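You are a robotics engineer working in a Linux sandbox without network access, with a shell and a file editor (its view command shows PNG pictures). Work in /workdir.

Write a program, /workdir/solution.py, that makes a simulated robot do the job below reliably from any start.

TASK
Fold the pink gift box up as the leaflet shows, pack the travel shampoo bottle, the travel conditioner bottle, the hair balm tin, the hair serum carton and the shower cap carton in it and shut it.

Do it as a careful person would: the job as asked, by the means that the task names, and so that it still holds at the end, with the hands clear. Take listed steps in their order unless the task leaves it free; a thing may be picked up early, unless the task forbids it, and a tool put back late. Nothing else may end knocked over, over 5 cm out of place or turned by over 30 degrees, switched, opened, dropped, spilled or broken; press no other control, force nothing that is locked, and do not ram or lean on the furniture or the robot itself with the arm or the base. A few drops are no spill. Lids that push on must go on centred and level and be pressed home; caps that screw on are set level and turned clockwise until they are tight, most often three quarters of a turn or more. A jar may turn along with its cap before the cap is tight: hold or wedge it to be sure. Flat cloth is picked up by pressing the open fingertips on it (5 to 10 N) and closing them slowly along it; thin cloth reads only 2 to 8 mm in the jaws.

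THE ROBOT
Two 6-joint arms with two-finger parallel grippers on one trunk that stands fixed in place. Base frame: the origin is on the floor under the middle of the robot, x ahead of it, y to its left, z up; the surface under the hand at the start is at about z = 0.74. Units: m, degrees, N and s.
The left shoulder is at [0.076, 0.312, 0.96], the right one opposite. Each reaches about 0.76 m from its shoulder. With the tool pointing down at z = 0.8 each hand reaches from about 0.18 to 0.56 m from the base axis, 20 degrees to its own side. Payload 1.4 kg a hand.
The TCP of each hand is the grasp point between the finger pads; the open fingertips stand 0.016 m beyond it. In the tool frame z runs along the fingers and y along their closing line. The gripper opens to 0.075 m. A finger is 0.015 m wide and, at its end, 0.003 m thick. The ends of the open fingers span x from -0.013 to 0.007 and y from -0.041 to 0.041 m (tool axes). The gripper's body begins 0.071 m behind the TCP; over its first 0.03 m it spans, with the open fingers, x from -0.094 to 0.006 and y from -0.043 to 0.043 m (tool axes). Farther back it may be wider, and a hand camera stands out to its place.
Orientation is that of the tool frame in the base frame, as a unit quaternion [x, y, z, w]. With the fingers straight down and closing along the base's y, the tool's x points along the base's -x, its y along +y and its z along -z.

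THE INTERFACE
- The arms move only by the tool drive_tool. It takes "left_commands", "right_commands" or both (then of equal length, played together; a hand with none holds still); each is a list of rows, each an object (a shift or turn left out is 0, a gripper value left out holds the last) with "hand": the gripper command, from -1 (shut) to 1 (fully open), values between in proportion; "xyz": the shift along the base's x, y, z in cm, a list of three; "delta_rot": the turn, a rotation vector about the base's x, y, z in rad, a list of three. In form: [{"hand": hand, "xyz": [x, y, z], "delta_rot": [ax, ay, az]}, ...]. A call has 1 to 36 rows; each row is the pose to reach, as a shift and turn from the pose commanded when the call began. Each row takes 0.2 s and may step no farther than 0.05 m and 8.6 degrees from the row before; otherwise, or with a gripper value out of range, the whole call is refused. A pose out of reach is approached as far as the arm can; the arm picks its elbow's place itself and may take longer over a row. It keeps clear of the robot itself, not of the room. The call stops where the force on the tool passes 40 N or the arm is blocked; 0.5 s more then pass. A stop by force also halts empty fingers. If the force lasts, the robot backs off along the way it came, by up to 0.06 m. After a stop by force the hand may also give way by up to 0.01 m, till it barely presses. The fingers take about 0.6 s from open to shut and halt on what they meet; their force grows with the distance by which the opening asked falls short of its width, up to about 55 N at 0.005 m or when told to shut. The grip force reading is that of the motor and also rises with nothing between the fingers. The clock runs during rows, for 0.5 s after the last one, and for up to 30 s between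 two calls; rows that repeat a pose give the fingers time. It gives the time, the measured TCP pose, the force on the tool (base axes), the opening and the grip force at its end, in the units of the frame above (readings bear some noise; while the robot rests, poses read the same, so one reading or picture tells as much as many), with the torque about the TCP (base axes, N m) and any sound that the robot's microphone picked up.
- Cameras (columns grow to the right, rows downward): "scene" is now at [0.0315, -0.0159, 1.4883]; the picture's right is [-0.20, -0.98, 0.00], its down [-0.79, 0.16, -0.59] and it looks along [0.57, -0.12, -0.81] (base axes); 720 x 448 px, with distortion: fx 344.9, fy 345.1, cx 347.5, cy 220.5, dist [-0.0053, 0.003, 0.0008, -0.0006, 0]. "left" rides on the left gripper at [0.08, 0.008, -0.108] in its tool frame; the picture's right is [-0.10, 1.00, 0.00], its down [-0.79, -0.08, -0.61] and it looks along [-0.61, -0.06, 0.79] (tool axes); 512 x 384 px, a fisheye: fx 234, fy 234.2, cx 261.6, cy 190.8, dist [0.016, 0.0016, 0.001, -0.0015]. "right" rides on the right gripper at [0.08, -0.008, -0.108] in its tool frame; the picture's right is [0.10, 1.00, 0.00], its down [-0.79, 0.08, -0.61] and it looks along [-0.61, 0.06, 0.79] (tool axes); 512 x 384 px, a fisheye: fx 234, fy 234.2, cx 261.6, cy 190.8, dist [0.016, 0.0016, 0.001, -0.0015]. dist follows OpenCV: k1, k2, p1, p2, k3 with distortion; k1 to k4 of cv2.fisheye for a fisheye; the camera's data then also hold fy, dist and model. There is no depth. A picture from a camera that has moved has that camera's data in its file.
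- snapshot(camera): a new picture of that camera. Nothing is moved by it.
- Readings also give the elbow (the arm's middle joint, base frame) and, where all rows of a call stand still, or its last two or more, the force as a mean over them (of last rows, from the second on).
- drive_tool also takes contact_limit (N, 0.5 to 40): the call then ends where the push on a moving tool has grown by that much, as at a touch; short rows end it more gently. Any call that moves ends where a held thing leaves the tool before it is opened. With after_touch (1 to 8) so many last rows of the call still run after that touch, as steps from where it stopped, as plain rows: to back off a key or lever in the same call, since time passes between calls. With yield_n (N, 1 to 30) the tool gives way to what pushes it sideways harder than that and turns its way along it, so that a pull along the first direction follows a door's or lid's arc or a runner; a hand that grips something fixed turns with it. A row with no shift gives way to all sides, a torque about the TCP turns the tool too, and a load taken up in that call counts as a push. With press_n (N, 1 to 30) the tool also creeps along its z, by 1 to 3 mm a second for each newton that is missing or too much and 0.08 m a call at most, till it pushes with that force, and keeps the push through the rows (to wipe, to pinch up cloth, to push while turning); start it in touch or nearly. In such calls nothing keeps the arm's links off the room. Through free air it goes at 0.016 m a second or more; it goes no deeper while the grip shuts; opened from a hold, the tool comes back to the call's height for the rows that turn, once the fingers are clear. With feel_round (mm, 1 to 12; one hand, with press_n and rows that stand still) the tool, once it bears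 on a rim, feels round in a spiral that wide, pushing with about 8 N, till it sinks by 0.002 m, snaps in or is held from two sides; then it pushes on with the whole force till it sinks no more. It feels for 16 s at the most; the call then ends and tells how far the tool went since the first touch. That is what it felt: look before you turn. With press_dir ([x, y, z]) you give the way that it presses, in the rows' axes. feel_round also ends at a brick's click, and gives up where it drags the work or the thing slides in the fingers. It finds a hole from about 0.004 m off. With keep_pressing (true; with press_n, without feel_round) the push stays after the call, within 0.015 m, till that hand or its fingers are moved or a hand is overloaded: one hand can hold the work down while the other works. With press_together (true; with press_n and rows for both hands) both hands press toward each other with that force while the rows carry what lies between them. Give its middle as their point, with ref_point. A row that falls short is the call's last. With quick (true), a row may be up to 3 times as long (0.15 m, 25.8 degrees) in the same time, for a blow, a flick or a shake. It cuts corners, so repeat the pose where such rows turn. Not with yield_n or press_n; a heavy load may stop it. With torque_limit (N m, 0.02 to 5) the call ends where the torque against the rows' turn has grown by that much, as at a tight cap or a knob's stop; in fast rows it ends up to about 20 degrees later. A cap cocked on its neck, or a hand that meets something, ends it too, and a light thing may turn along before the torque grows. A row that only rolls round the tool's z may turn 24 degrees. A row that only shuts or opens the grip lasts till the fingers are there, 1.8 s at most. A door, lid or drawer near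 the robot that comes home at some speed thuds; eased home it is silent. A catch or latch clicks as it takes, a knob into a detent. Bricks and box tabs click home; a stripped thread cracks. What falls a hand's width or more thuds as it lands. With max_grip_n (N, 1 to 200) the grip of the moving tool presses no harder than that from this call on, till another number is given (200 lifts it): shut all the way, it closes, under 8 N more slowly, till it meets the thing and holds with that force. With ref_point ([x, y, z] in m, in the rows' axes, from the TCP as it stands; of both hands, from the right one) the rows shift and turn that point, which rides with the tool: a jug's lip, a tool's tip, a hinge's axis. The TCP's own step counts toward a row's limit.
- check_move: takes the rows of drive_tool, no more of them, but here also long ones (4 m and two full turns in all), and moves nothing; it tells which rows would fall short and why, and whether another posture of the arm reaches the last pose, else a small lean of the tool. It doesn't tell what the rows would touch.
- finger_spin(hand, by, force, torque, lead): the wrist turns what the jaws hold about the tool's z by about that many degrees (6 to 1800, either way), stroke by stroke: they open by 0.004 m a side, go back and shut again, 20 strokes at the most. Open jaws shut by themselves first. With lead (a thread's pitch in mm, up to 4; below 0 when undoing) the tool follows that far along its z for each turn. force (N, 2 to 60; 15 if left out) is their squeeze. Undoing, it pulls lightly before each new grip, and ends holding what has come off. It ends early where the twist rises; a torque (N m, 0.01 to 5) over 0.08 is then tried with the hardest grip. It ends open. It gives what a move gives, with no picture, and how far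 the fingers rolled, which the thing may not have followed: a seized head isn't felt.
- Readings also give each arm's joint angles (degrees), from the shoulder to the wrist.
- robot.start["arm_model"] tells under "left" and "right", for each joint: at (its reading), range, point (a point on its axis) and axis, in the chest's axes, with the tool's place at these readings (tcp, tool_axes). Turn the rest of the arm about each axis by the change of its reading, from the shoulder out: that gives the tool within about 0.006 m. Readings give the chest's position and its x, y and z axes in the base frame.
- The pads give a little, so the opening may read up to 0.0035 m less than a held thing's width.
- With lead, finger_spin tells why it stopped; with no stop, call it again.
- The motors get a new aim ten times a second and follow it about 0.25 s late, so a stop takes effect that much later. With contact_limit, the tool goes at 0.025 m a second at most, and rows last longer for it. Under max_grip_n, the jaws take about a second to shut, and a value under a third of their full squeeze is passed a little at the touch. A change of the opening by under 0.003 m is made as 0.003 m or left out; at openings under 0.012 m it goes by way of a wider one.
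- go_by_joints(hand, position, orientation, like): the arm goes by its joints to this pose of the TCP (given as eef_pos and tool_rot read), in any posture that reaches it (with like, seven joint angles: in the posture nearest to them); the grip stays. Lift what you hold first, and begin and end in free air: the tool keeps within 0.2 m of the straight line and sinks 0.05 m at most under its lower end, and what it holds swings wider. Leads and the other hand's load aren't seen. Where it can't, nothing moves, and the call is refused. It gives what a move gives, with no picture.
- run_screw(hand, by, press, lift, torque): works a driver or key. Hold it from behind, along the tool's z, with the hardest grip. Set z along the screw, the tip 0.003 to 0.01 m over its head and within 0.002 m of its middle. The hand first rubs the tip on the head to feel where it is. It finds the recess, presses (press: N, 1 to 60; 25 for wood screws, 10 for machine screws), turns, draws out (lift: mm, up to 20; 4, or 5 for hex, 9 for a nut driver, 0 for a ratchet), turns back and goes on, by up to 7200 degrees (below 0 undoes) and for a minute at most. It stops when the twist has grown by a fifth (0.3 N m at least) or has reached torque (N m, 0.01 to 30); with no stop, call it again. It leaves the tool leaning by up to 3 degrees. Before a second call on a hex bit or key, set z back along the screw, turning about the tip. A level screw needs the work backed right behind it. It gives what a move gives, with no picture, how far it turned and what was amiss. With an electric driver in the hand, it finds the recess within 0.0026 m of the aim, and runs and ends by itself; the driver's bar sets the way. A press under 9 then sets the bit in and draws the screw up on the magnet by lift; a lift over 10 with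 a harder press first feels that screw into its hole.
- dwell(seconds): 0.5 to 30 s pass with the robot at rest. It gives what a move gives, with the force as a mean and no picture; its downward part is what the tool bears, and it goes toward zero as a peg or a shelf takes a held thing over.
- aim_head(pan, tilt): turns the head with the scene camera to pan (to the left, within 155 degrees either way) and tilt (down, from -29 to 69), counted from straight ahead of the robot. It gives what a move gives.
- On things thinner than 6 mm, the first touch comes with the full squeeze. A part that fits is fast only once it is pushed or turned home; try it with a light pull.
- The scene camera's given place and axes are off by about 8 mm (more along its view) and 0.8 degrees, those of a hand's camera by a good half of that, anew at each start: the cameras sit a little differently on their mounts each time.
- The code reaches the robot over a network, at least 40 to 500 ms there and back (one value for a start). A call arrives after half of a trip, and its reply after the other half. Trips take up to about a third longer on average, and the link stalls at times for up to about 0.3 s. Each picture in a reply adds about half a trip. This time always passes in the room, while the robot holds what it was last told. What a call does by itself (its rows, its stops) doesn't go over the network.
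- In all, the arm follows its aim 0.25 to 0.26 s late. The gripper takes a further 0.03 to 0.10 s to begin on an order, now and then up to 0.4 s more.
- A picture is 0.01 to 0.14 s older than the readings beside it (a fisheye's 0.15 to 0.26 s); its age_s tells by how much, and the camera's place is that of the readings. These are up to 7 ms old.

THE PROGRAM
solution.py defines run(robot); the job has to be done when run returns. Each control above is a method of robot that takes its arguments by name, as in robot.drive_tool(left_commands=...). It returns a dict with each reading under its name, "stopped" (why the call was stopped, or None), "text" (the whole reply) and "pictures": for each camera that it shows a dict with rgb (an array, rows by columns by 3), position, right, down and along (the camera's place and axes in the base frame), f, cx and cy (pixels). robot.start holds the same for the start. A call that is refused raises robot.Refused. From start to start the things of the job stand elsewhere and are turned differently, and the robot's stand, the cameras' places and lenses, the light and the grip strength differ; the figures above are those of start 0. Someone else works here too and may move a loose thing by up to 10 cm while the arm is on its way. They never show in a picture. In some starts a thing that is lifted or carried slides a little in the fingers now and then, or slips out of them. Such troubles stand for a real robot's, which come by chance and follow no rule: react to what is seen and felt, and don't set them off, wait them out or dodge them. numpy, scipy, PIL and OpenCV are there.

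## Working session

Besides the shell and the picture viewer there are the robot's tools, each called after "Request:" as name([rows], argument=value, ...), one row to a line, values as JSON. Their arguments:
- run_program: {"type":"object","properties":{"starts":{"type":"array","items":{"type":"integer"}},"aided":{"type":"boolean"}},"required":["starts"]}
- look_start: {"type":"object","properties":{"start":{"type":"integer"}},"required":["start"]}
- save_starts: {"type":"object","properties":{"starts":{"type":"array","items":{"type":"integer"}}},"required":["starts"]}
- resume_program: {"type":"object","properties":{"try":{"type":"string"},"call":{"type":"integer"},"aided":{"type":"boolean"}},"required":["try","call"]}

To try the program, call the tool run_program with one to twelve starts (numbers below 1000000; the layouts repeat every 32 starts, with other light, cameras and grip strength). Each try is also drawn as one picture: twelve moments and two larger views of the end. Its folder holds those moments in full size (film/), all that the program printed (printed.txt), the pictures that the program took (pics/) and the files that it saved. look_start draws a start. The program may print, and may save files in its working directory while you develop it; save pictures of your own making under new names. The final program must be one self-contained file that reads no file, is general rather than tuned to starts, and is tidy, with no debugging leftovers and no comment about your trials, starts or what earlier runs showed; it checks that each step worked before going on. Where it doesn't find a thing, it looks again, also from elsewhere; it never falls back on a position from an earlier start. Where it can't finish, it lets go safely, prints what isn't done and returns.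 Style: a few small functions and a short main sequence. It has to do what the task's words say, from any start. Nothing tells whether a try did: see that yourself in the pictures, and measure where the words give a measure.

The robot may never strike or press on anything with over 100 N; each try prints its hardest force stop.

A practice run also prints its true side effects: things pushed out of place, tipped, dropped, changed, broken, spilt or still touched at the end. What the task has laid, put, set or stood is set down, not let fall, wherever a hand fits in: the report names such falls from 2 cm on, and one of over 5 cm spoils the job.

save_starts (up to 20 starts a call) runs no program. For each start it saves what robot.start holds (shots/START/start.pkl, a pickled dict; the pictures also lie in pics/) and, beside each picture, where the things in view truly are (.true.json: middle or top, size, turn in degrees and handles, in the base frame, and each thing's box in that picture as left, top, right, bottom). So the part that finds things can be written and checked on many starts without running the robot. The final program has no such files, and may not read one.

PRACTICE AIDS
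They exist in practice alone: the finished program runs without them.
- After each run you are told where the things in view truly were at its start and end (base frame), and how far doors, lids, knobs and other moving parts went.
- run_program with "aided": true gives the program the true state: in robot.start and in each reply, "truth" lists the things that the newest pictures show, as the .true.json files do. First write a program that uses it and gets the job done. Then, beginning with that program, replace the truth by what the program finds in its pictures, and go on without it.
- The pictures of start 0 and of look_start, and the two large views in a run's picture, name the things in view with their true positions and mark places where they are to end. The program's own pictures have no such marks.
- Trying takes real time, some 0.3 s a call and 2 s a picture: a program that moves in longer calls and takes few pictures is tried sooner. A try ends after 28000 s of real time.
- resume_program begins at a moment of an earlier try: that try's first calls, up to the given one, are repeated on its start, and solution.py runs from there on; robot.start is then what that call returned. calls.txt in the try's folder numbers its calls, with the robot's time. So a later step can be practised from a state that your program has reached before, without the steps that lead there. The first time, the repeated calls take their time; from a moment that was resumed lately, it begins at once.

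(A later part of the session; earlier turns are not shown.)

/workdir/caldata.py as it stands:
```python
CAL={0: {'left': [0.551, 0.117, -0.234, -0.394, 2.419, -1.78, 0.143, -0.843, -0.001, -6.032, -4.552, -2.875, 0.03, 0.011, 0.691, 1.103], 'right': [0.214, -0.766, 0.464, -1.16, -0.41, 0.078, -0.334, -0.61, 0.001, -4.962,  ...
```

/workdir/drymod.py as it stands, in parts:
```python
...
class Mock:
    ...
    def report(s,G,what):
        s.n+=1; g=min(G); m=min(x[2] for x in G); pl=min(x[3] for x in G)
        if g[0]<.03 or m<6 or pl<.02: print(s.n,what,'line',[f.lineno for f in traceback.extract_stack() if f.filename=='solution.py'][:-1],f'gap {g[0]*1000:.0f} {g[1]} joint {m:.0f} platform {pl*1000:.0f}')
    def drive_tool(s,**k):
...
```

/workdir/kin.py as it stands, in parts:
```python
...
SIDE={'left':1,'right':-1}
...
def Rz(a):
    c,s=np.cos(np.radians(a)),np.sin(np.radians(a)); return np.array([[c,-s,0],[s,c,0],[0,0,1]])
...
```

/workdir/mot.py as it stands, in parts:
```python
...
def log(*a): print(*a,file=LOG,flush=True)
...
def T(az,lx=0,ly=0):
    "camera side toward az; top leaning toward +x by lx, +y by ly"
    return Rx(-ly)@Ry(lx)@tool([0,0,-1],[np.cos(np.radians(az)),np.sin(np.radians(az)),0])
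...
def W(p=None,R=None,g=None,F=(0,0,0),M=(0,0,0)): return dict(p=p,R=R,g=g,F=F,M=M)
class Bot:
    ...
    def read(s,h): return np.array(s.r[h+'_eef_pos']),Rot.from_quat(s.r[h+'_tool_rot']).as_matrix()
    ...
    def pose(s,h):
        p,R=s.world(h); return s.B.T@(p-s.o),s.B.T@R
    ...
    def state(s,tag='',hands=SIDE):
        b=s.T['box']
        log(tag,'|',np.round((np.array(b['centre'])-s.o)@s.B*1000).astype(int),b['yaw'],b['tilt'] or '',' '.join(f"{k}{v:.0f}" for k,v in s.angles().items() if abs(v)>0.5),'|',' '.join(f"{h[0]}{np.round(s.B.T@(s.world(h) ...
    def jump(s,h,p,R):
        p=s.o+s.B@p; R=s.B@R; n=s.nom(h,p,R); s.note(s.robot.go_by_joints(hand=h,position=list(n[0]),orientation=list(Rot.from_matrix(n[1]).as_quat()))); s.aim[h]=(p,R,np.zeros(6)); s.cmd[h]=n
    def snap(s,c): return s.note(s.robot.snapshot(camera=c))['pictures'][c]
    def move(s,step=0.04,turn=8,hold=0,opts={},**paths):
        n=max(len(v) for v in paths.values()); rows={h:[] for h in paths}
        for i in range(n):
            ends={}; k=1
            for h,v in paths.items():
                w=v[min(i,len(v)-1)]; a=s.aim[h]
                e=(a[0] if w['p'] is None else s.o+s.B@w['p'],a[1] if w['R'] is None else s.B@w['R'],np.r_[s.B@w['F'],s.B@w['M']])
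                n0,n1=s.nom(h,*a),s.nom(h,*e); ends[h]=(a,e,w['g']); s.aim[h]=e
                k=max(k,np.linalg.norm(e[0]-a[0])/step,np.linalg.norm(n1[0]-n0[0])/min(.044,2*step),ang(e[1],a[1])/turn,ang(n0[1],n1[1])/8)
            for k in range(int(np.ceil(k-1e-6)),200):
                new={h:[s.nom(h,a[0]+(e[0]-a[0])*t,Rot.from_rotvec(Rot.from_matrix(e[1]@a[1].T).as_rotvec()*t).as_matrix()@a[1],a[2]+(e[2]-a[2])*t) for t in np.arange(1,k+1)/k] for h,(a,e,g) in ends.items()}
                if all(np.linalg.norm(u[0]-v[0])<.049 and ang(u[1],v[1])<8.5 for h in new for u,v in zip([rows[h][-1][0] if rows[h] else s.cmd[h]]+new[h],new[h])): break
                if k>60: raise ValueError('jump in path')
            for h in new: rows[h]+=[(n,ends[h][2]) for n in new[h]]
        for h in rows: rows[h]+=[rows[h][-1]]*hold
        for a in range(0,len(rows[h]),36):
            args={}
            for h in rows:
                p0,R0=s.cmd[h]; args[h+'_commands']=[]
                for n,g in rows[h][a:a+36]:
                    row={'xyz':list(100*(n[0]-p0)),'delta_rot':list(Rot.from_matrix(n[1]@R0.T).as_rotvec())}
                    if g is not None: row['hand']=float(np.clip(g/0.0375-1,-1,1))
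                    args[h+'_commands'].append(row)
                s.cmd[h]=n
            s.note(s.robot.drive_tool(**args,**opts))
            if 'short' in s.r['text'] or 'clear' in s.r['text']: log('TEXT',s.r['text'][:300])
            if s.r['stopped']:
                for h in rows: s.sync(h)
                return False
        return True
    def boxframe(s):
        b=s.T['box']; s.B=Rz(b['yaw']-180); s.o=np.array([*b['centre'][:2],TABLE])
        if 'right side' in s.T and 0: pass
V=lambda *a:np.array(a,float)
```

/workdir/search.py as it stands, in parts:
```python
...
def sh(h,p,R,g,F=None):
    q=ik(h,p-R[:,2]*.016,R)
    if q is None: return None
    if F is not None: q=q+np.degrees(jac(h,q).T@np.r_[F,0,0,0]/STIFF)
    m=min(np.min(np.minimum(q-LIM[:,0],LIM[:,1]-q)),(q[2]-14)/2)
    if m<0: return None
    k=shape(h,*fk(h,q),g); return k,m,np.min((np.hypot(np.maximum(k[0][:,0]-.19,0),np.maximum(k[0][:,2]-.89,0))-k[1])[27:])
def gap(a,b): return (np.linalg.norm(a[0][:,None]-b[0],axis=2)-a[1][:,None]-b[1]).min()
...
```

View /workdir/start0/pics/000_scene.png

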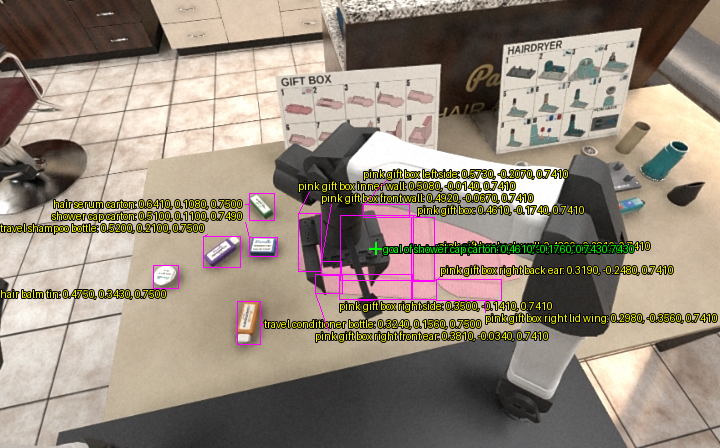

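```bash
cd /workdir && cat body.py; echo ------; sed -n '/^V=lambda/,/^_run=run/p' runs/026_*/solution.py; cat runs/026_*/log.txt | cut -c1-170; ls runs | tail -4
```

```text
sind=lambda a:np.sin(np.radians(a)); cosd=lambda a:np.cos(np.radians(a))
X=.0915; L=.0495
OTHER={'left':'right','right':'left'}
def side(b,h,s,az,Rh,dy=.02,lean=7,g=.06,push=10):
    o=OTHER[h]; y=SIDE[h]*dy; R=T(az,lean*s); ax=R[:,1]*np.sign(R[0,1]*s); hold=V(-s*.055,-y,.003); k=2*y/.19
    def pad(u,z,f=0,fz=0):
        F=V(-s*f,-f*k,fz); return W(V(s*(X+u),y,z)-ax*g/2,R,g,F,np.cross(ax*g/2,F))
    def held(f): return W(hold,F=(s*f/2,f*k/2,-24))
    b.move(**{o:[W(hold+[0,0,.06],Rh,0),W(hold+[0,0,.008]),W(hold,F=(0,0,-4)),held(0)],h:[pad(.058,.06),pad(.058,.008),pad(.058,0,0,-3)]},step=.03); b.state('down')
    b.move(**{o:[held(0),held(push)],h:[pad(L,0,4,-3),pad(L,0,push,-3)]},step=.006); b.state('touch')
    log(b.r['text'])
    arc=[(20,9),(42,7),(60,4),(70,2)]
    b.move(**{o:[held(f*cosd(t)) for t,f in arc],h:[pad(L*cosd(t),L*sind(t),f*cosd(t)+2*sind(t),2*cosd(t)-f*sind(t)+2.5) for t,f in arc]}); b.state('arc')
    b.move(**{o:[held(0),W(hold+[0,0,.08])],h:[pad(L*.7,L),pad(L,.09)]}); b.state('free')
def finish(b,h,s,az,y):
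    c=V(s*X,y,.0014); R=T(az,12*s)
    b.move(**{h:[W(c+[s*.012,0,.08],R,.065),W(c+[s*.012,0,.014],R)]}); b.state('down',[h])
    b.move(**{h:[W(c-R[:,2]*.014,R,0)]},hold=2); b.state('pinch',[h])
    R=T(az,-20*s)
    b.move(**{h:[W(c-R[:,2]*.014,R,F=(0,0,-2))]},hold=1); b.state('over',[h])
    b.move(**{h:[W(c+[0,0,.014],T(az)),W(g=.03),W(),W(c+[0,0,.09])]}); b.state('free',[h])
def run(robot):
    b=Bot(robot,CAL[0]); b.boxframe()
    b.jump('left',V(-.1,.2,.1),T(90)); b.jump('right',V(.055,-.08,.08),T(180,0,-25))
    side(b,'left',-1,90,T(205,10,-35))
    b.boxframe()
    b.move(left=[W(V(-.06,.1,.1),T(120,0,25))],right=[W(V(.08,-.08,.1),T(170))]); b.move(right=[W(V(.1,-.04,.1),T(90))])
    side(b,'right',1,90,T(130,0,30))
    b.boxframe(); b.move(left=[W(V(-.08,.3,.15))])
    finish(b,'right',1,90,-.03); b.boxframe(); b.move(right=[W(V(0,-.03,.1),T(180)),W(V(-.06,-.03,.1),T(270))])
    finish(b,'right',-1,270,-.03); b.snap('right'); b.snap('scene')
------
V=lambda *a:np.array(a,float)
sind=lambda a:np.sin(np.radians(a)); cosd=lambda a:np.cos(np.radians(a))
X=.0915; L=.0495
def sides(b,dy=.03,lean=7):
    S={'left':-1,'right':1}; AZ={'left':90,'right':90}
    def pad(h,u,z,F=(0,0),g=.06,lean=lean):
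        s=S[h]; R=T(AZ[h],lean*s); ax=R[:,1]*np.sign(R[0,1]*s); y=-s*dy; f=V(s*F[0],F[0]*y/(X+u),F[1])
        return W(V(s*(X+u),y,z)-ax*g/2,R,g,f,np.cross(ax*g/2,f))
    def both(*rows,**k): b.move(**{h:[pad(h,*r) for r in rows] for h in S},**k)
    both((.058,.07),(.058,.008),(.058,0,(0,-3)),step=.03); b.state('down')
    both((L,0,(-4,-3)),(L,0,(-11,-3)),step=.004); b.state('touch')
    for t,f in[(10,10),(20,9),(35,6),(50,4),(65,3)]:
        both((L*cosd(t),L*sind(t),(-f,2/cosd(t)*min(1,t/20)-f*sind(t)/cosd(t))),step=.005); b.state(f'arc {t}')
    both((L,L*sind(t)),(L,.09)); b.state('free')
def finish(b,h,s,az,y):
    c=V(s*X,y,.0014); R=T(az,12*s)
    b.move(**{h:[W(c+[s*.012,0,.08],R,.065),W(c+[s*.012,0,.014],R)]}); b.state('down',[h])
    b.move(**{h:[W(c-R[:,2]*.014,R,0)]},hold=2); b.state('pinch',[h])
    R=T(az,-20*s)
    b.move(**{h:[W(c-R[:,2]*.014,R,F=(0,0,-2))]},hold=1); b.state('over',[h])
    b.move(**{h:[W(c+[0,0,.014],T(az)),W(g=.03),W(),W(c+[0,0,.09])]}); b.state('free',[h])
def run(robot):
    b=Bot(robot,CAL[0]); b.boxframe()
    b.jump('left',V(-.1,.2,.1),T(90)); b.jump('right',V(.1,-.05,.08),T(90))
    sides(b)
    b.boxframe(); b.move(left=[W(V(-.08,.3,.15))])
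    finish(b,'right',1,90,-.03); b.boxframe(); b.move(right=[W(V(0,-.03,.1),T(180)),W(V(-.06,-.03,.1),T(270))])
    finish(b,'right',-1,270,-.03); b.snap('right'); b.snap('scene')
_run=run
down | [0 0 2] 176.0   | l[-1  1 -1] a0 F[ 1  0 -5] o60 r[-2 -2  0] a1 F[-2  0 -4] o59  
touch | [1 0 2] 175.0   | l[7 0 1] a2 F[11 -3 -2] o61 r[-7 -1  1] a2 F[-11   2  -3] o60  
arc 10 | [0 0 3] 175.0   | l[ 5  0 -4] a1 F[8 1 2] o61 r[-7 -1 -7] a1 F[-11   1   1] o60  
arc 20 | [-1  0 11] 175.0 1 BW-1 | l[ 2  1 -7] a1 F[8 0 1] o61 r[-5 -2 -6] a1 F[-11   2   0] o60  
arc 35 | [-1  0 21] 174.0 2 BW-1 | l[-5  3 -9] a2 F[ 8 -3  0] o60 r[ 1 -3 -8] a0 F[-9  1  0] o60  
arc 50 | [ 0  0 34] 174.0 4 BW-1 | l[-12   4  -7] a3 F[ 6 -1  0] o60 r[11 -4 -7] a2 F[-6  1  0] o60  
arc 65 | [ 2  0 41] 173.0 5 RS3 BW-1 | l[-21   6  -7] a4 F[6 1 0] o60 r[23 -5 -5] a5 F[-8  0  1] o60  
free | [2 4 2] 173.0  RS1 | l[ 0  1 -4] a1 F[ 0 -1  1] o60 r[-1 -3 -4] a1 F[3 2 1] o60  
down | [0 0 2] 173.0   | r[ 1 -1  1] a1 F[-1  0  0] o64  
pinch | [0 0 2] 173.0  RS1 | r[-2 -3 -5] a0 F[ 0 -1  1] o0  
over | [0 0 2] 173.0  RS1 | r[ -8  -5 -10] a2 F[1 0 0] o0  
free | [0 0 2] 173.0   | r[-2 -1 -2] a0 F[2 1 0] o30  
down | [0 0 2] 173.0  RS1 | r[-1  2  1] a0 F[-1  0 -2] o65  
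pinch | [0 0 2] 173.0  RS1 | r[-2  1  0] a0 F[ 0 -1  0] o0  
over | [0 0 2] 173.0  RS1 | r[ 2  2 -3] a1 F[0 0 0] o0  
free | [0 0 2] 173.0  RS1 | r[ 0 -1 -3] a0 F[ 0 -1  0] o30  
025_start0
026_start0
027_start0
028_start0
```

```bash
cd /workdir
cat > body.py <<'X'
sind=lambda a:np.sin(np.radians(a)); cosd=lambda a:np.cos(np.radians(a))
X=.0915; L=.0495
OTHER={'left':'right','right':'left'}
def lever(b,h,s,push,top,dy=.03,lean=5,g=.06):
    "hand h lifts the edge on side s; the other holds the opposite side panel"
    o=OTHER[h]; y=SIDE[h]*dy; R=T(90,lean*s); ax=R[:,1]*np.sign(R[0,1]*s); hold=V(-s*.125,-y,.003); k=2*y/.266; A=2*X+L
    def pad(u,z,f=0,fz=0):
        F=V(-s*f,-f*k,fz); return W(V(s*(u-X),y,z)-ax*g/2,R,g,F,np.cross(ax*g/2,F))
    def held(f): return W(hold,F=(s*f/2,f*k/2,-22))
    b.move(**{o:[W(hold+[0,0,.06],T(90,-s*5),0),W(hold+[0,0,.008]),W(hold,F=(0,0,-4)),held(0)],h:[pad(A+.008,.06),pad(A+.008,.008),pad(A+.008,0,0,-3)]},step=.03); b.state('down')
    b.move(**{o:[held(0),held(push)],h:[pad(A,0,3,-3),pad(A,0,push,-3)]},step=.006); b.state('touch')
    arc=lambda t,up:pad(A*cosd(t),A*sind(t),push*cosd(t)+.7*sind(t),.7*cosd(t)-push*sind(t)+up)
    b.move(**{o:[held(push)],h:[arc(t,2.5) for t in np.linspace(0,top,6)[1:]]}); b.state('up')
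    b.move(**{o:[held(push)],h:[arc(t,0) for t in np.linspace(top,15,4)[1:]]}); b.state('back')
    b.move(**{o:[held(0),held(0),W(hold+[0,0,.08])],h:[arc(5,0),pad(A+.01,.015),pad(A+.01,.09)]}); b.state('free')
def run(robot):
    b=Bot(robot,CAL[0]); b.boxframe()
    b.jump('left',V(-.1,.2,.1),T(90)); b.jump('right',V(.1,-.05,.08),T(90))
    lever(b,'left',-1,7,36); b.snap('scene'); b.state('end')
X
./mk && ./dry .393 -.115 -4
```

```text
5 drive line [149, 146, 140] gap 9 body/fore joint 12 platform 65
6 drive line [149, 146, 141] gap 20 body/fore joint 12 platform 73
time 13.599999999999989 calls 7
```

Request:
resume_program(try="018_start0", call=7, aided=true)

```text
start 0: the program ran to its end; ended at 25 s after 8 calls; force stops 0; side effects: none; picture: runs/029_start0/film.png
truly, at the start (base frame, m): pink gift box middle [0.461, -0.174, 0.741], turned 164.0 degrees; travel shampoo bottle middle [0.52, 0.21, 0.75], turned -56.0 degrees; pink gift box inside top [0.461, -0.176, 0.743], turned 164.0 degrees; travel conditioner bottle middle [0.324, 0.156, 0.75], turned 165.0 degrees; hair balm tin middle [0.475, 0.343, 0.75], turned 72.0 degrees; hair serum carton middle [0.641, 0.108, 0.75], turned 29.0 degrees; shower cap carton middle [0.51, 0.11, 0.749], turned -103.0 degrees; pink gift box right side middle [0.35, -0.141, 0.741], turned to 0.0 degrees (shut 90.0, open 0.0); pink gift box right front ear middle [0.381, -0.034, 0.741], turned to -0.0 degrees (shut 90.0, open 0.0); pink gift box right back ear middle [0.319, -0.248, 0.741], turned to 0.0 degrees (shut 90.0, open 0.0); pink gift box front wall middle [0.492, -0.067, 0.741], turned to -0.0 degrees (shut 90.0, open 0.0); pink gift box wall top middle [0.5, -0.04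, 0.741], turned to -0.0 degrees (shut 90.0, open 0.0); pink gift box inner wall middle [0.508, -0.014, 0.741], turned to 0.0 degrees (shut 90.0, open 0.0); pink gift box back wall middle [0.43, -0.281, 0.741], turned to -0.0 degrees (shut 90.0, open 0.0); pink gift box right lid wing middle [0.298, -0.356, 0.741], turned to 0.0 degrees (shut 90.0, open 0.0); pink gift box left side middle [0.573, -0.207, 0.741], turned to 0.0 degrees (shut 90.0, open 0.0)
truly, at the end (base frame, m): pink gift box middle [0.393, -0.115, 0.741], turned 175.0 degrees; travel shampoo bottle middle [0.52, 0.21, 0.75], turned -56.0 degrees; pink gift box inside top [0.393, -0.117, 0.743], turned 175.0 degrees; travel conditioner bottle middle [0.324, 0.156, 0.75], turned 165.0 degrees; hair balm tin middle [0.475, 0.343, 0.75], turned 72.0 degrees; hair serum carton middle [0.641, 0.108, 0.75], turned 29.0 degrees; shower cap carton middle [0.51, 0.11, 0.749], turned -103.0 degrees; pink gift box right side middle [0.277, -0.106, 0.742], turned to 0.1 degrees (shut 90.0, open 0.0); pink gift box right front ear middle [0.286, 0.006, 0.742], turned to 0.0 degrees (shut 90.0, open 0.0); pink gift box left side middle [0.509, -0.124, 0.742], turned to 0.2 degrees (shut 90.0, open 0.0); pink gift box left back ear middle [0.5, -0.234, 0.742], turned to 0.5 degrees (shut 90.0, open 0.0); pink gift box right back ear middle [0.269, -0.216, 0.742], turned to 0.0 degrees (shut 90.0, open 0.0); pink gift box front wall middle [0.402, -0.004, 0.742], turned to 0.1 degrees (shut 90.0, open 0.0); pink gift box wall top middle [0.404, 0.024, 0.742], turned to -0.1 degrees (shut 90.0, open 0.0); pink gift box left front ear middle [0.518, -0.012, 0.742], turned to 0.1 degrees (shut 90.0, open 0.0);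 pink gift box back wall middle [0.384, -0.226, 0.741], turned to -0.0 degrees (shut 90.0, open 0.0)
truly, parts that move: pink gift box right side turns from 90 (shut) to 0 (open) degrees: 0 at the start, 0 to 0.4 on the way, 0.1 at the end; pink gift box right front ear turns from 90 (shut) to 0 (open) degrees: -0 at the start, -0 to -0 on the way, 0 at the end; pink gift box right back ear turns from 90 (shut) to 0 (open) degrees: 0 at the start, 0 to 0 on the way, 0 at the end; pink gift box front wall turns from 90 (shut) to 0 (open) degrees: -0 at the start, -0 to 0.1 on the way, 0.1 at the end; pink gift box wall top turns from 90 (shut) to 0 (open) degrees: -0 at the start, -0.1 to -0 on the way, -0.1 at the end; pink gift box inner wall turns from 90 (shut) to 0 (open) degrees: 0 at the start, 0 to 0.2 on the way, 0.2 at the end; pink gift box back wall turns from 90 (shut) to 0 (open) degrees: -0 at the start, -0.1 to 1.3 on the way, -0 at the end; pink gift box right lid wing turns from 90 (shut) to 0 (open) degrees: 0 at the start, 0 to 0.3 on the way, 0.3 at the end
```

```bash
cd /workdir && ./show
```

```text
down | [0 0 1] 176.0 | l[ 0 1 -1] a0 F[ 1 0 -2] o60 r[-3 -3 -4] a1 F[ 2 1 -21] o0 
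touch | [0 0 1] 176.0 | l[ 5 -1 1] a1 F[ 5 1 -3] o60 r[-6 -4 -4] a2 F[ -2 0 -20] o0 
TEXT time: 21.2
left_eef_pos: [0.2864, -0.0741, 0.7773]
left_tool_rot: [0.718, 0.696, 0.009, 0.026]
left_contact_force: [-4.2, 0.1, -1.2]
left_torque: [0.01, 0.15, -0.07]
left_opening: 0.0605
left_grasp_force: 3.5
left_joint angles: [62.3, 53.5, 0.0, 73.4, 50.6, 91.8, -29.4]
left_elbow: [0.1679, 0.094, 1
up | [0 0 8] 176.0 4 LS4 BW1 | l[ -39 -1 -119] a1 F[4 0 1] o60 r[-6 -4 -4] a2 F[ -1 2 -20] o0 
back | [0 0 2] 176.0 | l[ -6 -2 -59] a7 F[ 4 -4 -20] o60 r[-6 -4 -4] a2 F[ -2 1 -21] o0 
free | [0 0 1] 175.0 | l[ 2 -4 -86] a9 F[-5 0 -6] o59 r[ 1 -1 2] a0 F[-4 -1 0] o0 
end | [0 0 1] 175.0 | l[ 2 -4 -86] a9 F[-5 0 -6] o59 r[ 1 -1 2] a0 F[-4 -1 0] o0 

2 pics
```

```bash
cd /workdir && cat runs/029_start0/calls.txt | cut -c1-260; cat runs/029_start0/printed.txt | head; cat search.py | head -40
```

```text
1 1.1 s aim_head
2 1.2 s snapshot
3 5.3 s drive_tool
4 7.3 s drive_tool
5 11.3 s drive_tool
6 12.9 s drive_tool
7 13.0 s snapshot
8 14.1 s go_by_joints
9 15.4 s go_by_joints
10 18.4 s drive_tool
11 20.3 s drive_tool
12 21.2 s drive_tool
13 22.4 s drive_tool
14 24.8 s drive_tool
15 24.8 s snapshot
from drymod import *
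import itertools
STIFF=np.array([80,80,80,10,10,10.])
def T(az,lx=0,ly=0): return Rx(-ly)@Ry(lx)@tool([0,0,-1],[np.cos(np.radians(az)),np.sin(np.radians(az)),0])
def sh(h,p,R,g,F=None):
    q=ik(h,p-R[:,2]*.016,R)
    if q is None: return None
    if F is not None: q=q+np.degrees(jac(h,q).T@np.r_[F,0,0,0]/STIFF)
    m=min(np.min(np.minimum(q-LIM[:,0],LIM[:,1]-q)),(q[2]-14)/2)
    if m<0: return None
    k=shape(h,*fk(h,q),g); return k,m,np.min((np.hypot(np.maximum(k[0][:,0]-.19,0),np.maximum(k[0][:,2]-.89,0))-k[1])[27:])
def gap(a,b): return (np.linalg.norm(a[0][:,None]-b[0],axis=2)-a[1][:,None]-b[1]).min()
if __name__=='__main__':
  out=[]
  for xc,yc,yaw,sl,dy in itertools.product((.35,.37,.39),(-.15,-.1,-.05,0),(-30,-20,-10,0,10,20,30),(-1,1),(0,.02)):
    if sl*yaw<0: continue
    B=Rz(yaw); o=np.array([xc,yc,.74]); K={}
    for h,s,y in(('left',sl,dy),('right',-sl,-dy)):
        for az in(90,270):
            R=T(az,6*s); r=[sh(h,o+B@[s*(u-.0375),y,z],B@R,.075,None if f==0 else B@[-s*f,0,0]) for u,z,f in((.15,.05,0),(.141,0,10),(.112,.045,3))]
            if all(r): K[h,az]=r
    for a in(90,270):
        for c in(90,270):
            if('left',a) in K and ('right',c) in K:
                l,r=K['left',a],K['right',c]
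                out.append((min(gap(u[0],v[0]) for u,v in zip(l,r))*1000,min(k[1] for k in l+r),min(k[2] for k in l+r)*1000,xc,yc,yaw,sl,dy,a,c))
  out.sort(key=lambda t:-min(t[0]/3,t[1],t[2]/2))
  for t in out[:25]: print('gap %.0f joint %.0f plat %.0f'%t[:3],t[3:])
  print()
  for t in [t for t in out if abs(t[5])<=10][:8]: print('gap %.0f joint %.0f plat %.0f'%t[:3],t[3:])
```

View /workdir/runs/029_start0/film.png

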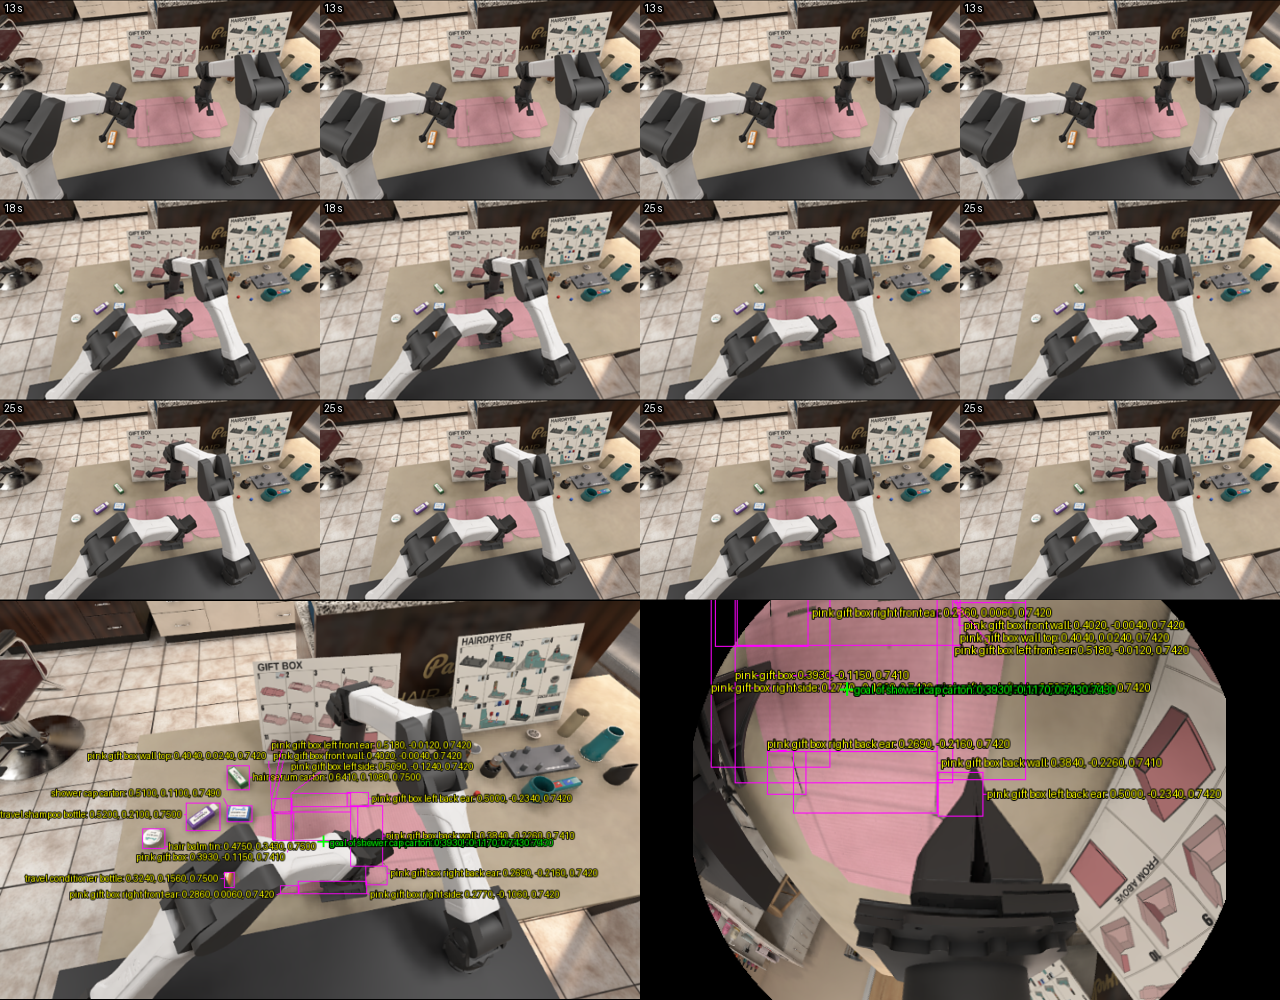

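```bash
cd /workdir && sed -i 's/if g\[0\]<.03 or/if g[0]<.05 or/' dry && python3 - <<'X'
import re
s=open('mot.py').read()
s=s.replace("""if 'short' in s.r['text'] or 'clear' in s.r['text']: log('TEXT',s.r['text'][:300])""","""if 'short' in s.r['text']: raise ValueError([l for l in s.r['text'].split('\\n') if 'short' in l])""")
open('mot.py','w').write(s)
X
cat > body.py <<'X'
sind=lambda a:np.sin(np.radians(a)); cosd=lambda a:np.cos(np.radians(a))
X=.0915; L=.0495
OTHER={'left':'right','right':'left'}
def lever(b,h,s,push,top,Rh,y=0,yh=.06,lean=5,g=.06):
    "hand h lifts the edge on side s; the other holds the opposite side panel"
    o=OTHER[h]; R=T(270,lean*s); ax=R[:,1]*np.sign(R[0,1]*s); hold=V(-s*.125,yh,.003); k=(y-yh)/.266; A=2*X+L
    def pad(u,z,f=0,fz=0):
        F=V(-s*f,-f*k,fz); return W(V(s*(u-X),y,z)-ax*g/2,R,g,F,np.cross(ax*g/2,F))
    def held(f): return W(hold,F=(s*f/2,f*k/2,-22))
    b.move(**{o:[W(hold+[0,0,.06],Rh,0),W(hold+[0,0,.008]),W(hold,F=(0,0,-4)),held(0)],h:[pad(A+.008,.06),pad(A+.008,.008),pad(A+.008,0,0,-3)]},step=.03); b.state('down')
    b.move(**{o:[held(0),held(push)],h:[pad(A,0,3,-3),pad(A,0,push,-3)]},step=.006); b.state('touch')
    arc=lambda t,up:pad(A*cosd(t),A*sind(t),push*cosd(t)+.7*sind(t),.7*cosd(t)-push*sind(t)+up)
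    b.move(**{o:[held(push)],h:[arc(t,2.5) for t in np.linspace(0,top,6)[1:]]}); b.state('up')
    b.move(**{o:[held(push)],h:[arc(t,0) for t in np.linspace(top,15,4)[1:]]}); b.state('back')
    b.move(**{o:[held(0),held(0),W(hold+[0,0,.08])],h:[arc(5,0),pad(A+.01,.015),pad(A+.01,.09)]}); b.state('free')
def run(robot):
    b=Bot(robot,CAL[0]); b.boxframe(); Rh=T(140,-8,25)
    b.jump('left',V(.1,.15,.1),Rh); b.jump('right',V(-.1,-.05,.08),T(270))
    lever(b,'right',-1,7,36,Rh,y=-.03); b.snap('scene'); b.state('end')
X
./mk && ./dry .393 -.115 -4
```

```text
ValueError('out of reach left [ 0.5219 -0.0639  0.803 ] None') [149, 146, 137, 101, 83]
time 4 calls 2
```

```bash
cd /workdir && python3 - <<'X'
s=open('body.py').read()
s=s[:s.index('def run')]+'''def run(robot):
    b=Bot(robot,CAL[0]); b.boxframe(); Rh=T(150,-8,20)
    b.jump('left',V(-.1,.15,.1),Rh); b.jump('right',V(.1,-.05,.08),T(90))
    lever(b,'right',1,7,36,Rh,y=-.03,yh=.03); b.snap('scene'); b.state('end')
'''
s=s.replace('R=T(270,lean*s)','R=T(90,lean*s)')
open('body.py','w').write(s)
X
./mk && ./dry .393 -.115 -4
```

```text
3 drive line [149, 146, 137] gap 137 body/cam joint 12 platform -22
4 drive line [149, 146, 138] gap 118 body/finger joint 12 platform -22
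5 drive line [149, 146, 140] gap 110 body/finger joint 4 platform -22
6 drive line [149, 146, 141] gap 106 body/finger joint 6 platform -22
7 drive line [149, 146, 142] gap 119 body/finger joint 11 platform -22
time 13.599999999999989 calls 7
```

Request:
resume_program(try="018_start0", call=7, aided=true)

```text
start 0: the program ran to its end; ended at 18 s after 3 calls; force stops 0; side effects: care box right side is still touched; picture: runs/030_start0/film.png
truly, at the start (base frame, m): pink gift box middle [0.461, -0.174, 0.741], turned 164.0 degrees; travel shampoo bottle middle [0.52, 0.21, 0.75], turned -56.0 degrees; pink gift box inside top [0.461, -0.176, 0.743], turned 164.0 degrees; travel conditioner bottle middle [0.324, 0.156, 0.75], turned 165.0 degrees; hair balm tin middle [0.475, 0.343, 0.75], turned 72.0 degrees; hair serum carton middle [0.641, 0.108, 0.75], turned 29.0 degrees; shower cap carton middle [0.51, 0.11, 0.749], turned -103.0 degrees; pink gift box right side middle [0.35, -0.141, 0.741], turned to 0.0 degrees (shut 90.0, open 0.0); pink gift box right front ear middle [0.381, -0.034, 0.741], turned to -0.0 degrees (shut 90.0, open 0.0); pink gift box right back ear middle [0.319, -0.248, 0.741], turned to 0.0 degrees (shut 90.0, open 0.0); pink gift box front wall middle [0.492, -0.067, 0.741], turned to -0.0 degrees (shut 90.0, open 0.0); pink gift box wall top middle [0.5, -0.04, 0.741], turned to -0.0 degrees (shut 90.0, open 0.0); pink gift box inner wall middle [0.508, -0.014, 0.741], turned to 0.0 degrees (shut 90.0, open 0.0); pink gift box back wall middle [0.43, -0.281, 0.741], turned to -0.0 degrees (shut 90.0, open 0.0); pink gift box right lid wing middle [0.298, -0.356, 0.741], turned to 0.0 degrees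 (shut 90.0, open 0.0); pink gift box left side middle [0.573, -0.207, 0.741], turned to 0.0 degrees (shut 90.0, open 0.0)
truly, at the end (base frame, m): pink gift box middle [0.393, -0.115, 0.742], turned 176.0 degrees; travel shampoo bottle middle [0.52, 0.21, 0.75], turned -56.0 degrees; pink gift box inside top [0.392, -0.116, 0.743], turned 176.0 degrees; travel conditioner bottle middle [0.324, 0.156, 0.75], turned 165.0 degrees; hair serum carton middle [0.641, 0.108, 0.75], turned 29.0 degrees; shower cap carton middle [0.51, 0.11, 0.749], turned -103.0 degrees; pink gift box left side middle [0.508, -0.124, 0.742], turned to 0.1 degrees (shut 90.0, open 0.0); pink gift box right side middle [0.277, -0.105, 0.741], turned to -0.1 degrees (shut 90.0, open 0.0); pink gift box right front ear middle [0.286, 0.007, 0.742], turned to 0.8 degrees (shut 90.0, open 0.0); pink gift box left back ear middle [0.5, -0.234, 0.742], turned to 0.0 degrees (shut 90.0, open 0.0); pink gift box back wall middle [0.384, -0.225, 0.742], turned to 0.0 degrees (shut 90.0, open 0.0); pink gift box front wall middle [0.401, -0.004, 0.742], turned to 0.2 degrees (shut 90.0, open 0.0); pink gift box left front ear middle [0.517, -0.011, 0.742], turned to 0.0 degrees (shut 90.0, open 0.0); pink gift box right back ear middle [0.268, -0.216, 0.742], turned to 0.0 degrees (shut 90.0, open 0.0); pink gift box wall top middle [0.403, 0.024, 0.742], turned to -0.1 degrees (shut 90.0, open 0.0); pink gift box inner wall middle [0.406, 0.052, 0.742], turned to 0.2 degrees (shut 90.0, open 0.0)
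truly, parts that move: pink gift box right side turns from 90 (shut) to 0 (open) degrees: 0 at the start, -0.1 to 0.1 on the way, -0.1 at the end; pink gift box right front ear turns from 90 (shut) to 0 (open) degrees: -0 at the start, -0 to 0.8 on the way, 0.8 at the end; pink gift box right back ear turns from 90 (shut) to 0 (open) degrees: 0 at the start, 0 to 0 on the way, 0 at the end; pink gift box front wall turns from 90 (shut) to 0 (open) degrees: -0 at the start, -0 to 0.2 on the way, 0.2 at the end; pink gift box wall top turns from 90 (shut) to 0 (open) degrees: -0 at the start, -0.1 to -0 on the way, -0.1 at the end; pink gift box inner wall turns from 90 (shut) to 0 (open) degrees: 0 at the start, 0 to 0.2 on the way, 0.2 at the end; pink gift box back wall turns from 90 (shut) to 0 (open) degrees: -0 at the start, -0.1 to -0 on the way, 0 at the end; pink gift box right lid wing turns from 90 (shut) to 0 (open) degrees: 0 at the start, 0 to 0.3 on the way, 0.3 at the end
ValueError(["left hand out of reach, approached as far as the arm can: row 9 (row 9: the arm would meet the robot's body; short by 0.022 m and 4.0 degrees)"]) [149, 146, 137, 119]
```

```bash
cd /workdir && ./show; cat runs/030*/printed.txt
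```

```text
1 pics
ValueError(["left hand out of reach, approached as far as the arm can: row 9 (row 9: the arm would meet the robot's body; short by 0.022 m and 4.0 degrees)"]) [149, 146, 137, 119]
```

```bash
cd /workdir && cat > opt.py <<'X'
"""best(hand, pts[(p,F)], box, others) -> orientation (az,lx,ly) with best margins; box=(x,y,yaw)"""
from search import *
def shp(h,box,p,R,g=0,F=None):
    B=Rz(box[2]); return sh(h,np.array([box[0],box[1],.74])+B@np.array(p,float),B@R,g,None if F is None else B@np.array(F,float))
def score(h,box,pts,R,others=(),g=0):
    r=[shp(h,box,p,R,g,F) for p,F in pts]
    if not all(r): return None
    return min(k[1] for k in r),min(k[2] for k in r)*1000,min([gap(k[0],o[0])*1000 for k in r for o in others]+[200])
def best(h,box,pts,others=(),AZ=range(0,360,15),LX=range(-40,41,10),LY=range(-40,41,10),n=3,g=0,pen=.02):
    out=[]
    for a in itertools.product(AZ,LX,LY):
        s=score(h,box,pts,T(*a),others,g)
        if s: out.append((min(s[0]/10,s[1]/40,s[2]/70,1.3)-pen*np.hypot(a[1],a[2]),a,np.round(s)))
    out.sort(key=lambda t:-t[0])
    for o in out[:n]: print(h,o[1],'joint/plat/gap',o[2])
    if not out: print(h,'none')
if __name__=='__main__':
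    box=(.393,-.115,-4)
    ot=[shp('right',box,p,T(90,5),.06,F) for p,F in(((.111,-.03,0),(-7,0,0)),((.067,-.03,.137),(-5,0,-1)))]
    best('left',box,[((-.125,.03,0),(3,0,-22)),((-.125,.03,0),None)],ot)
    for az in(90,270): print(az,[score('right',box,[(p,F)],T(az,5),g=.06) for p,F in(((.111,-.03,0),(-7,0,0)),((.067,-.03,.137),(-5,0,-1)))])
X
time python3 opt.py
```

```text
left (105, 0, 0) joint/plat/gap [28. 29. 55.]
left (240, 10, 0) joint/plat/gap [ 9. 32. 59.]
left (90, 0, 0) joint/plat/gap [29. 20. 68.]
90 [(np.float64(13.127097100180379), np.float64(213.85280252173487), 200), (np.float64(8.642793136872996), np.float64(190.87292620991636), 200)]
270 [(np.float64(14.372984852248607), np.float64(218.9589880823199), 200), (np.float64(3.051542079785605), np.float64(194.45450495153298), 200)]
real	0m11.852s
user	0m11.217s
sys	0m0.156s
```

```bash
cd /workdir && sed -i 's/Rh=T(150,-8,20)/Rh=T(90,0,5)/; s/yh=.03)/yh=.05)/' body.py && ./mk && ./dry .393 -.115 -4
```

```text
3 drive line [149, 146, 137] gap 98 fore/upper joint 12 platform 16
4 drive line [149, 146, 138] gap 86 body/finger joint 12 platform 16
5 drive line [149, 146, 140] gap 78 wrist/finger joint 5 platform 31
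7 drive line [149, 146, 142] gap 87 body/finger joint 11 platform 16
time 13.39999999999999 calls 7
```

Request:
resume_program(try="018_start0", call=7, aided=true)

```text
start 0: the program ran to its end; ended at 26 s after 8 calls; force stops 0; side effects: none; picture: runs/031_start0/film.png
truly, at the start (base frame, m): pink gift box middle [0.461, -0.174, 0.741], turned 164.0 degrees; travel shampoo bottle middle [0.52, 0.21, 0.75], turned -56.0 degrees; pink gift box inside top [0.461, -0.176, 0.743], turned 164.0 degrees; travel conditioner bottle middle [0.324, 0.156, 0.75], turned 165.0 degrees; hair balm tin middle [0.475, 0.343, 0.75], turned 72.0 degrees; hair serum carton middle [0.641, 0.108, 0.75], turned 29.0 degrees; shower cap carton middle [0.51, 0.11, 0.749], turned -103.0 degrees; pink gift box right side middle [0.35, -0.141, 0.741], turned to 0.0 degrees (shut 90.0, open 0.0); pink gift box right front ear middle [0.381, -0.034, 0.741], turned to -0.0 degrees (shut 90.0, open 0.0); pink gift box right back ear middle [0.319, -0.248, 0.741], turned to 0.0 degrees (shut 90.0, open 0.0); pink gift box front wall middle [0.492, -0.067, 0.741], turned to -0.0 degrees (shut 90.0, open 0.0); pink gift box wall top middle [0.5, -0.04, 0.741], turned to -0.0 degrees (shut 90.0, open 0.0); pink gift box inner wall middle [0.508, -0.014, 0.741], turned to 0.0 degrees (shut 90.0, open 0.0); pink gift box back wall middle [0.43, -0.281, 0.741], turned to -0.0 degrees (shut 90.0, open 0.0); pink gift box right lid wing middle [0.298, -0.356, 0.741], turned to 0.0 degrees (shut 90.0, open 0.0); pink gift box left side middle [0.573, -0.207, 0.741], turned to 0.0 degrees (shut 90.0, open 0.0)
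truly, at the end (base frame, m): pink gift box middle [0.389, -0.108, 0.741], turned 175.0 degrees; travel shampoo bottle middle [0.52, 0.21, 0.75], turned -56.0 degrees; pink gift box inside top [0.389, -0.11, 0.743], turned 175.0 degrees; travel conditioner bottle middle [0.324, 0.156, 0.75], turned 165.0 degrees; hair serum carton middle [0.641, 0.108, 0.75], turned 29.0 degrees; shower cap carton middle [0.51, 0.11, 0.749], turned -103.0 degrees; pink gift box right side middle [0.274, -0.099, 0.745], turned to 8.0 degrees (shut 90.0, open 0.0); pink gift box left side middle [0.505, -0.118, 0.742], turned to 0.5 degrees (shut 90.0, open 0.0); pink gift box right front ear middle [0.283, 0.013, 0.745], turned to 1.0 degrees (shut 90.0, open 0.0); pink gift box left back ear middle [0.496, -0.228, 0.742], turned to 0.0 degrees (shut 90.0, open 0.0); pink gift box front wall middle [0.398, 0.003, 0.742], turned to 0.2 degrees (shut 90.0, open 0.0); pink gift box back wall middle [0.38, -0.219, 0.741], turned to -0.0 degrees (shut 90.0, open 0.0); pink gift box left front ear middle [0.514, -0.006, 0.742], turned to -0.0 degrees (shut 90.0, open 0.0); pink gift box wall top middle [0.401, 0.03, 0.742], turned to -0.1 degrees (shut 90.0, open 0.0); pink gift box right back ear middle [0.265, -0.209, 0.745], turned to 0.1 degrees (shut 90.0, open 0.0); pink gift box inner wall middle [0.403, 0.058, 0.742], turned to 0.1 degrees (shut 90.0, open 0.0)
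truly, parts that move: pink gift box right side turns from 90 (shut) to 0 (open) degrees: 0 at the start, -0.1 to 8 on the way, 8 at the end; pink gift box right front ear turns from 90 (shut) to 0 (open) degrees: -0 at the start, -0 to 1 on the way, 1 at the end; pink gift box right back ear turns from 90 (shut) to 0 (open) degrees: 0 at the start, 0 to 0.1 on the way, 0.1 at the end; pink gift box front wall turns from 90 (shut) to 0 (open) degrees: -0 at the start, -0 to 0.2 on the way, 0.2 at the end; pink gift box wall top turns from 90 (shut) to 0 (open) degrees: -0 at the start, -0.1 to -0 on the way, -0.1 at the end; pink gift box inner wall turns from 90 (shut) to 0 (open) degrees: 0 at the start, 0 to 0.2 on the way, 0.1 at the end; pink gift box back wall turns from 90 (shut) to 0 (open) degrees: -0 at the start, -0.1 to 0.3 on the way, -0 at the end; pink gift box right lid wing turns from 90 (shut) to 0 (open) degrees: 0 at the start, 0 to 0.3 on the way, 0.3 at the end
```

```bash
cd /workdir && ./show; cat runs/031*/printed.txt
```

```text
down | [0 0 2] 176.0 RF1 | l[ 0 3 -3] a0 F[ -1 0 -21] o0 r[-3 -3 0] a1 F[ 0 0 -4] o60 
touch | [0 0 2] 176.0 RF1 | l[ 1 4 -3] a1 F[ 4 -1 -20] o0 r[-7 -1 0] a2 F[-4 3 -3] o60 
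up | [0 0 6] 175.0 3 RS3 RF1 | l[ 2 3 -3] a2 F[ 3 0 -20] o0 r[-32 1 -2] a7 F[ 0 0 -1] o60 
back | [0 0 6] 175.0 3 RS3 RF1 | l[ 2 3 -3] a2 F[ 4 0 -21] o0 r[-59 7 -3] a12 F[ 1 0 -1] o60 
free | [-4 7 1] 175.0 RS8 RF1 | l[-2 0 -1] a0 F[-2 2 0] o0 r[-2 0 -3] a0 F[1 1 0] o60 
end | [-4 7 1] 175.0 RS8 RF1 | l[-2 0 -1] a0 F[-2 2 0] o0 r[-2 0 -3] a0 F[1 1 0] o60 

2 pics
```

```bash
cd /workdir
cat > body.py <<'X'
sind=lambda a:np.sin(np.radians(a)); cosd=lambda a:np.cos(np.radians(a))
X=.0915; L=.0495
OTHER={'left':'right','right':'left'}
def pad(s,R,x,y,z,f=0,fz=0,g=.06,k=0):
    ax=R[:,1]*np.sign(R[0,1]*s); F=V(-s*f,f*k,fz); return W(V(s*x,y,z)-ax*g/2,R,g,F,np.cross(ax*g/2,F))
def far(b,push=8,top=34,y=-.03,yh=.05):
    R=T(90,6); hold=V(-.125,yh,.003); k=(yh-y)/.266; A=2*X+L; E=X+L
    P=lambda *a,**kw:pad(1,R,a[0],y,*a[1:],k=k,**kw)
    held=lambda f:W(hold,F=(f/2,-f*k/2,-22))
    b.move(left=[W(hold+[0,0,.06],T(90,0,5),0),W(hold+[0,0,.008]),W(hold,F=(0,0,-4)),held(0)],right=[P(E+.008,.06),P(E+.008,.008),P(E+.008,0,0,-3)],step=.03)
    b.move(left=[held(0),held(push)],right=[P(E,0,3,-3),P(E,0,push,-3)],step=.006); b.state('touch')
    arc=lambda t,up:P(A*cosd(t)-X,A*sind(t),push*cosd(t)+.7*sind(t),.7*cosd(t)-push*sind(t)+up)
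    b.move(left=[held(push)],right=[arc(t,2.5) for t in np.linspace(0,top,6)[1:]]); b.state('up')
    b.move(left=[held(0)],right=[P(A*cosd(top)-X+.02,A*sind(top)),P(E+.015,.08),P(E+.015,.008),P(E+.012,0,0,-2)]); b.state('back'); b.snap('right')
    b.move(left=[held(0),held(12)],right=[P(E,0,3,-2),P(E,0,12,-3)],step=.006); b.state('push')
    for i in range(10):
        b.move(right=[P(E,0,12,-3)],hold=3); b.state('wait')
        if b.pose('right')[0][0]+.03<E-.02: break
    b.move(left=[held(4)],right=[P(X+.003,.002,3,0)],step=.015); b.state('in'); b.snap('right')
def overbend(b,h,s,az,y,lean):
    c=V(s*X,y,.0014); R=T(az,lean*s)
    b.move(**{h:[W(c-R[:,2]*.014,R,0)]},hold=2,step=.01); b.state('pinch',[h])
    R=T(az,-20*s)
    b.move(**{h:[W(c-R[:,2]*.014,R,F=(0,0,-2))]},hold=1); b.state('over',[h])
    b.move(**{h:[W(c+[0,0,.014],T(az)),W(g=.03),W()]}); b.state('free',[h])
def run(robot):
    b=Bot(robot,CAL[0]); b.boxframe()
    b.jump('left',V(-.1,.15,.1),T(90)); b.jump('right',V(.1,-.05,.08),T(90))
    far(b); overbend(b,'right',1,90,-.03,8); b.snap('right')
X
./mk && ./dry .393 -.115 -4
```

```text
3 drive line [159, 156, 137] gap 97 fore/upper joint 12 platform 16
4 drive line [159, 156, 138] gap 77 body/finger joint 12 platform 16
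5 drive line [159, 156, 140] gap 71 body/finger joint 2 platform 33
6 drive line [159, 156, 141] gap 112 wrist/finger joint 5 platform 16
7 drive line [159, 156, 142] gap 42 body/finger joint 11 platform 16
8 drive line [159, 156, 144] gap 42 body/finger joint 11 platform 42
time 22.599999999999973 calls 12
```

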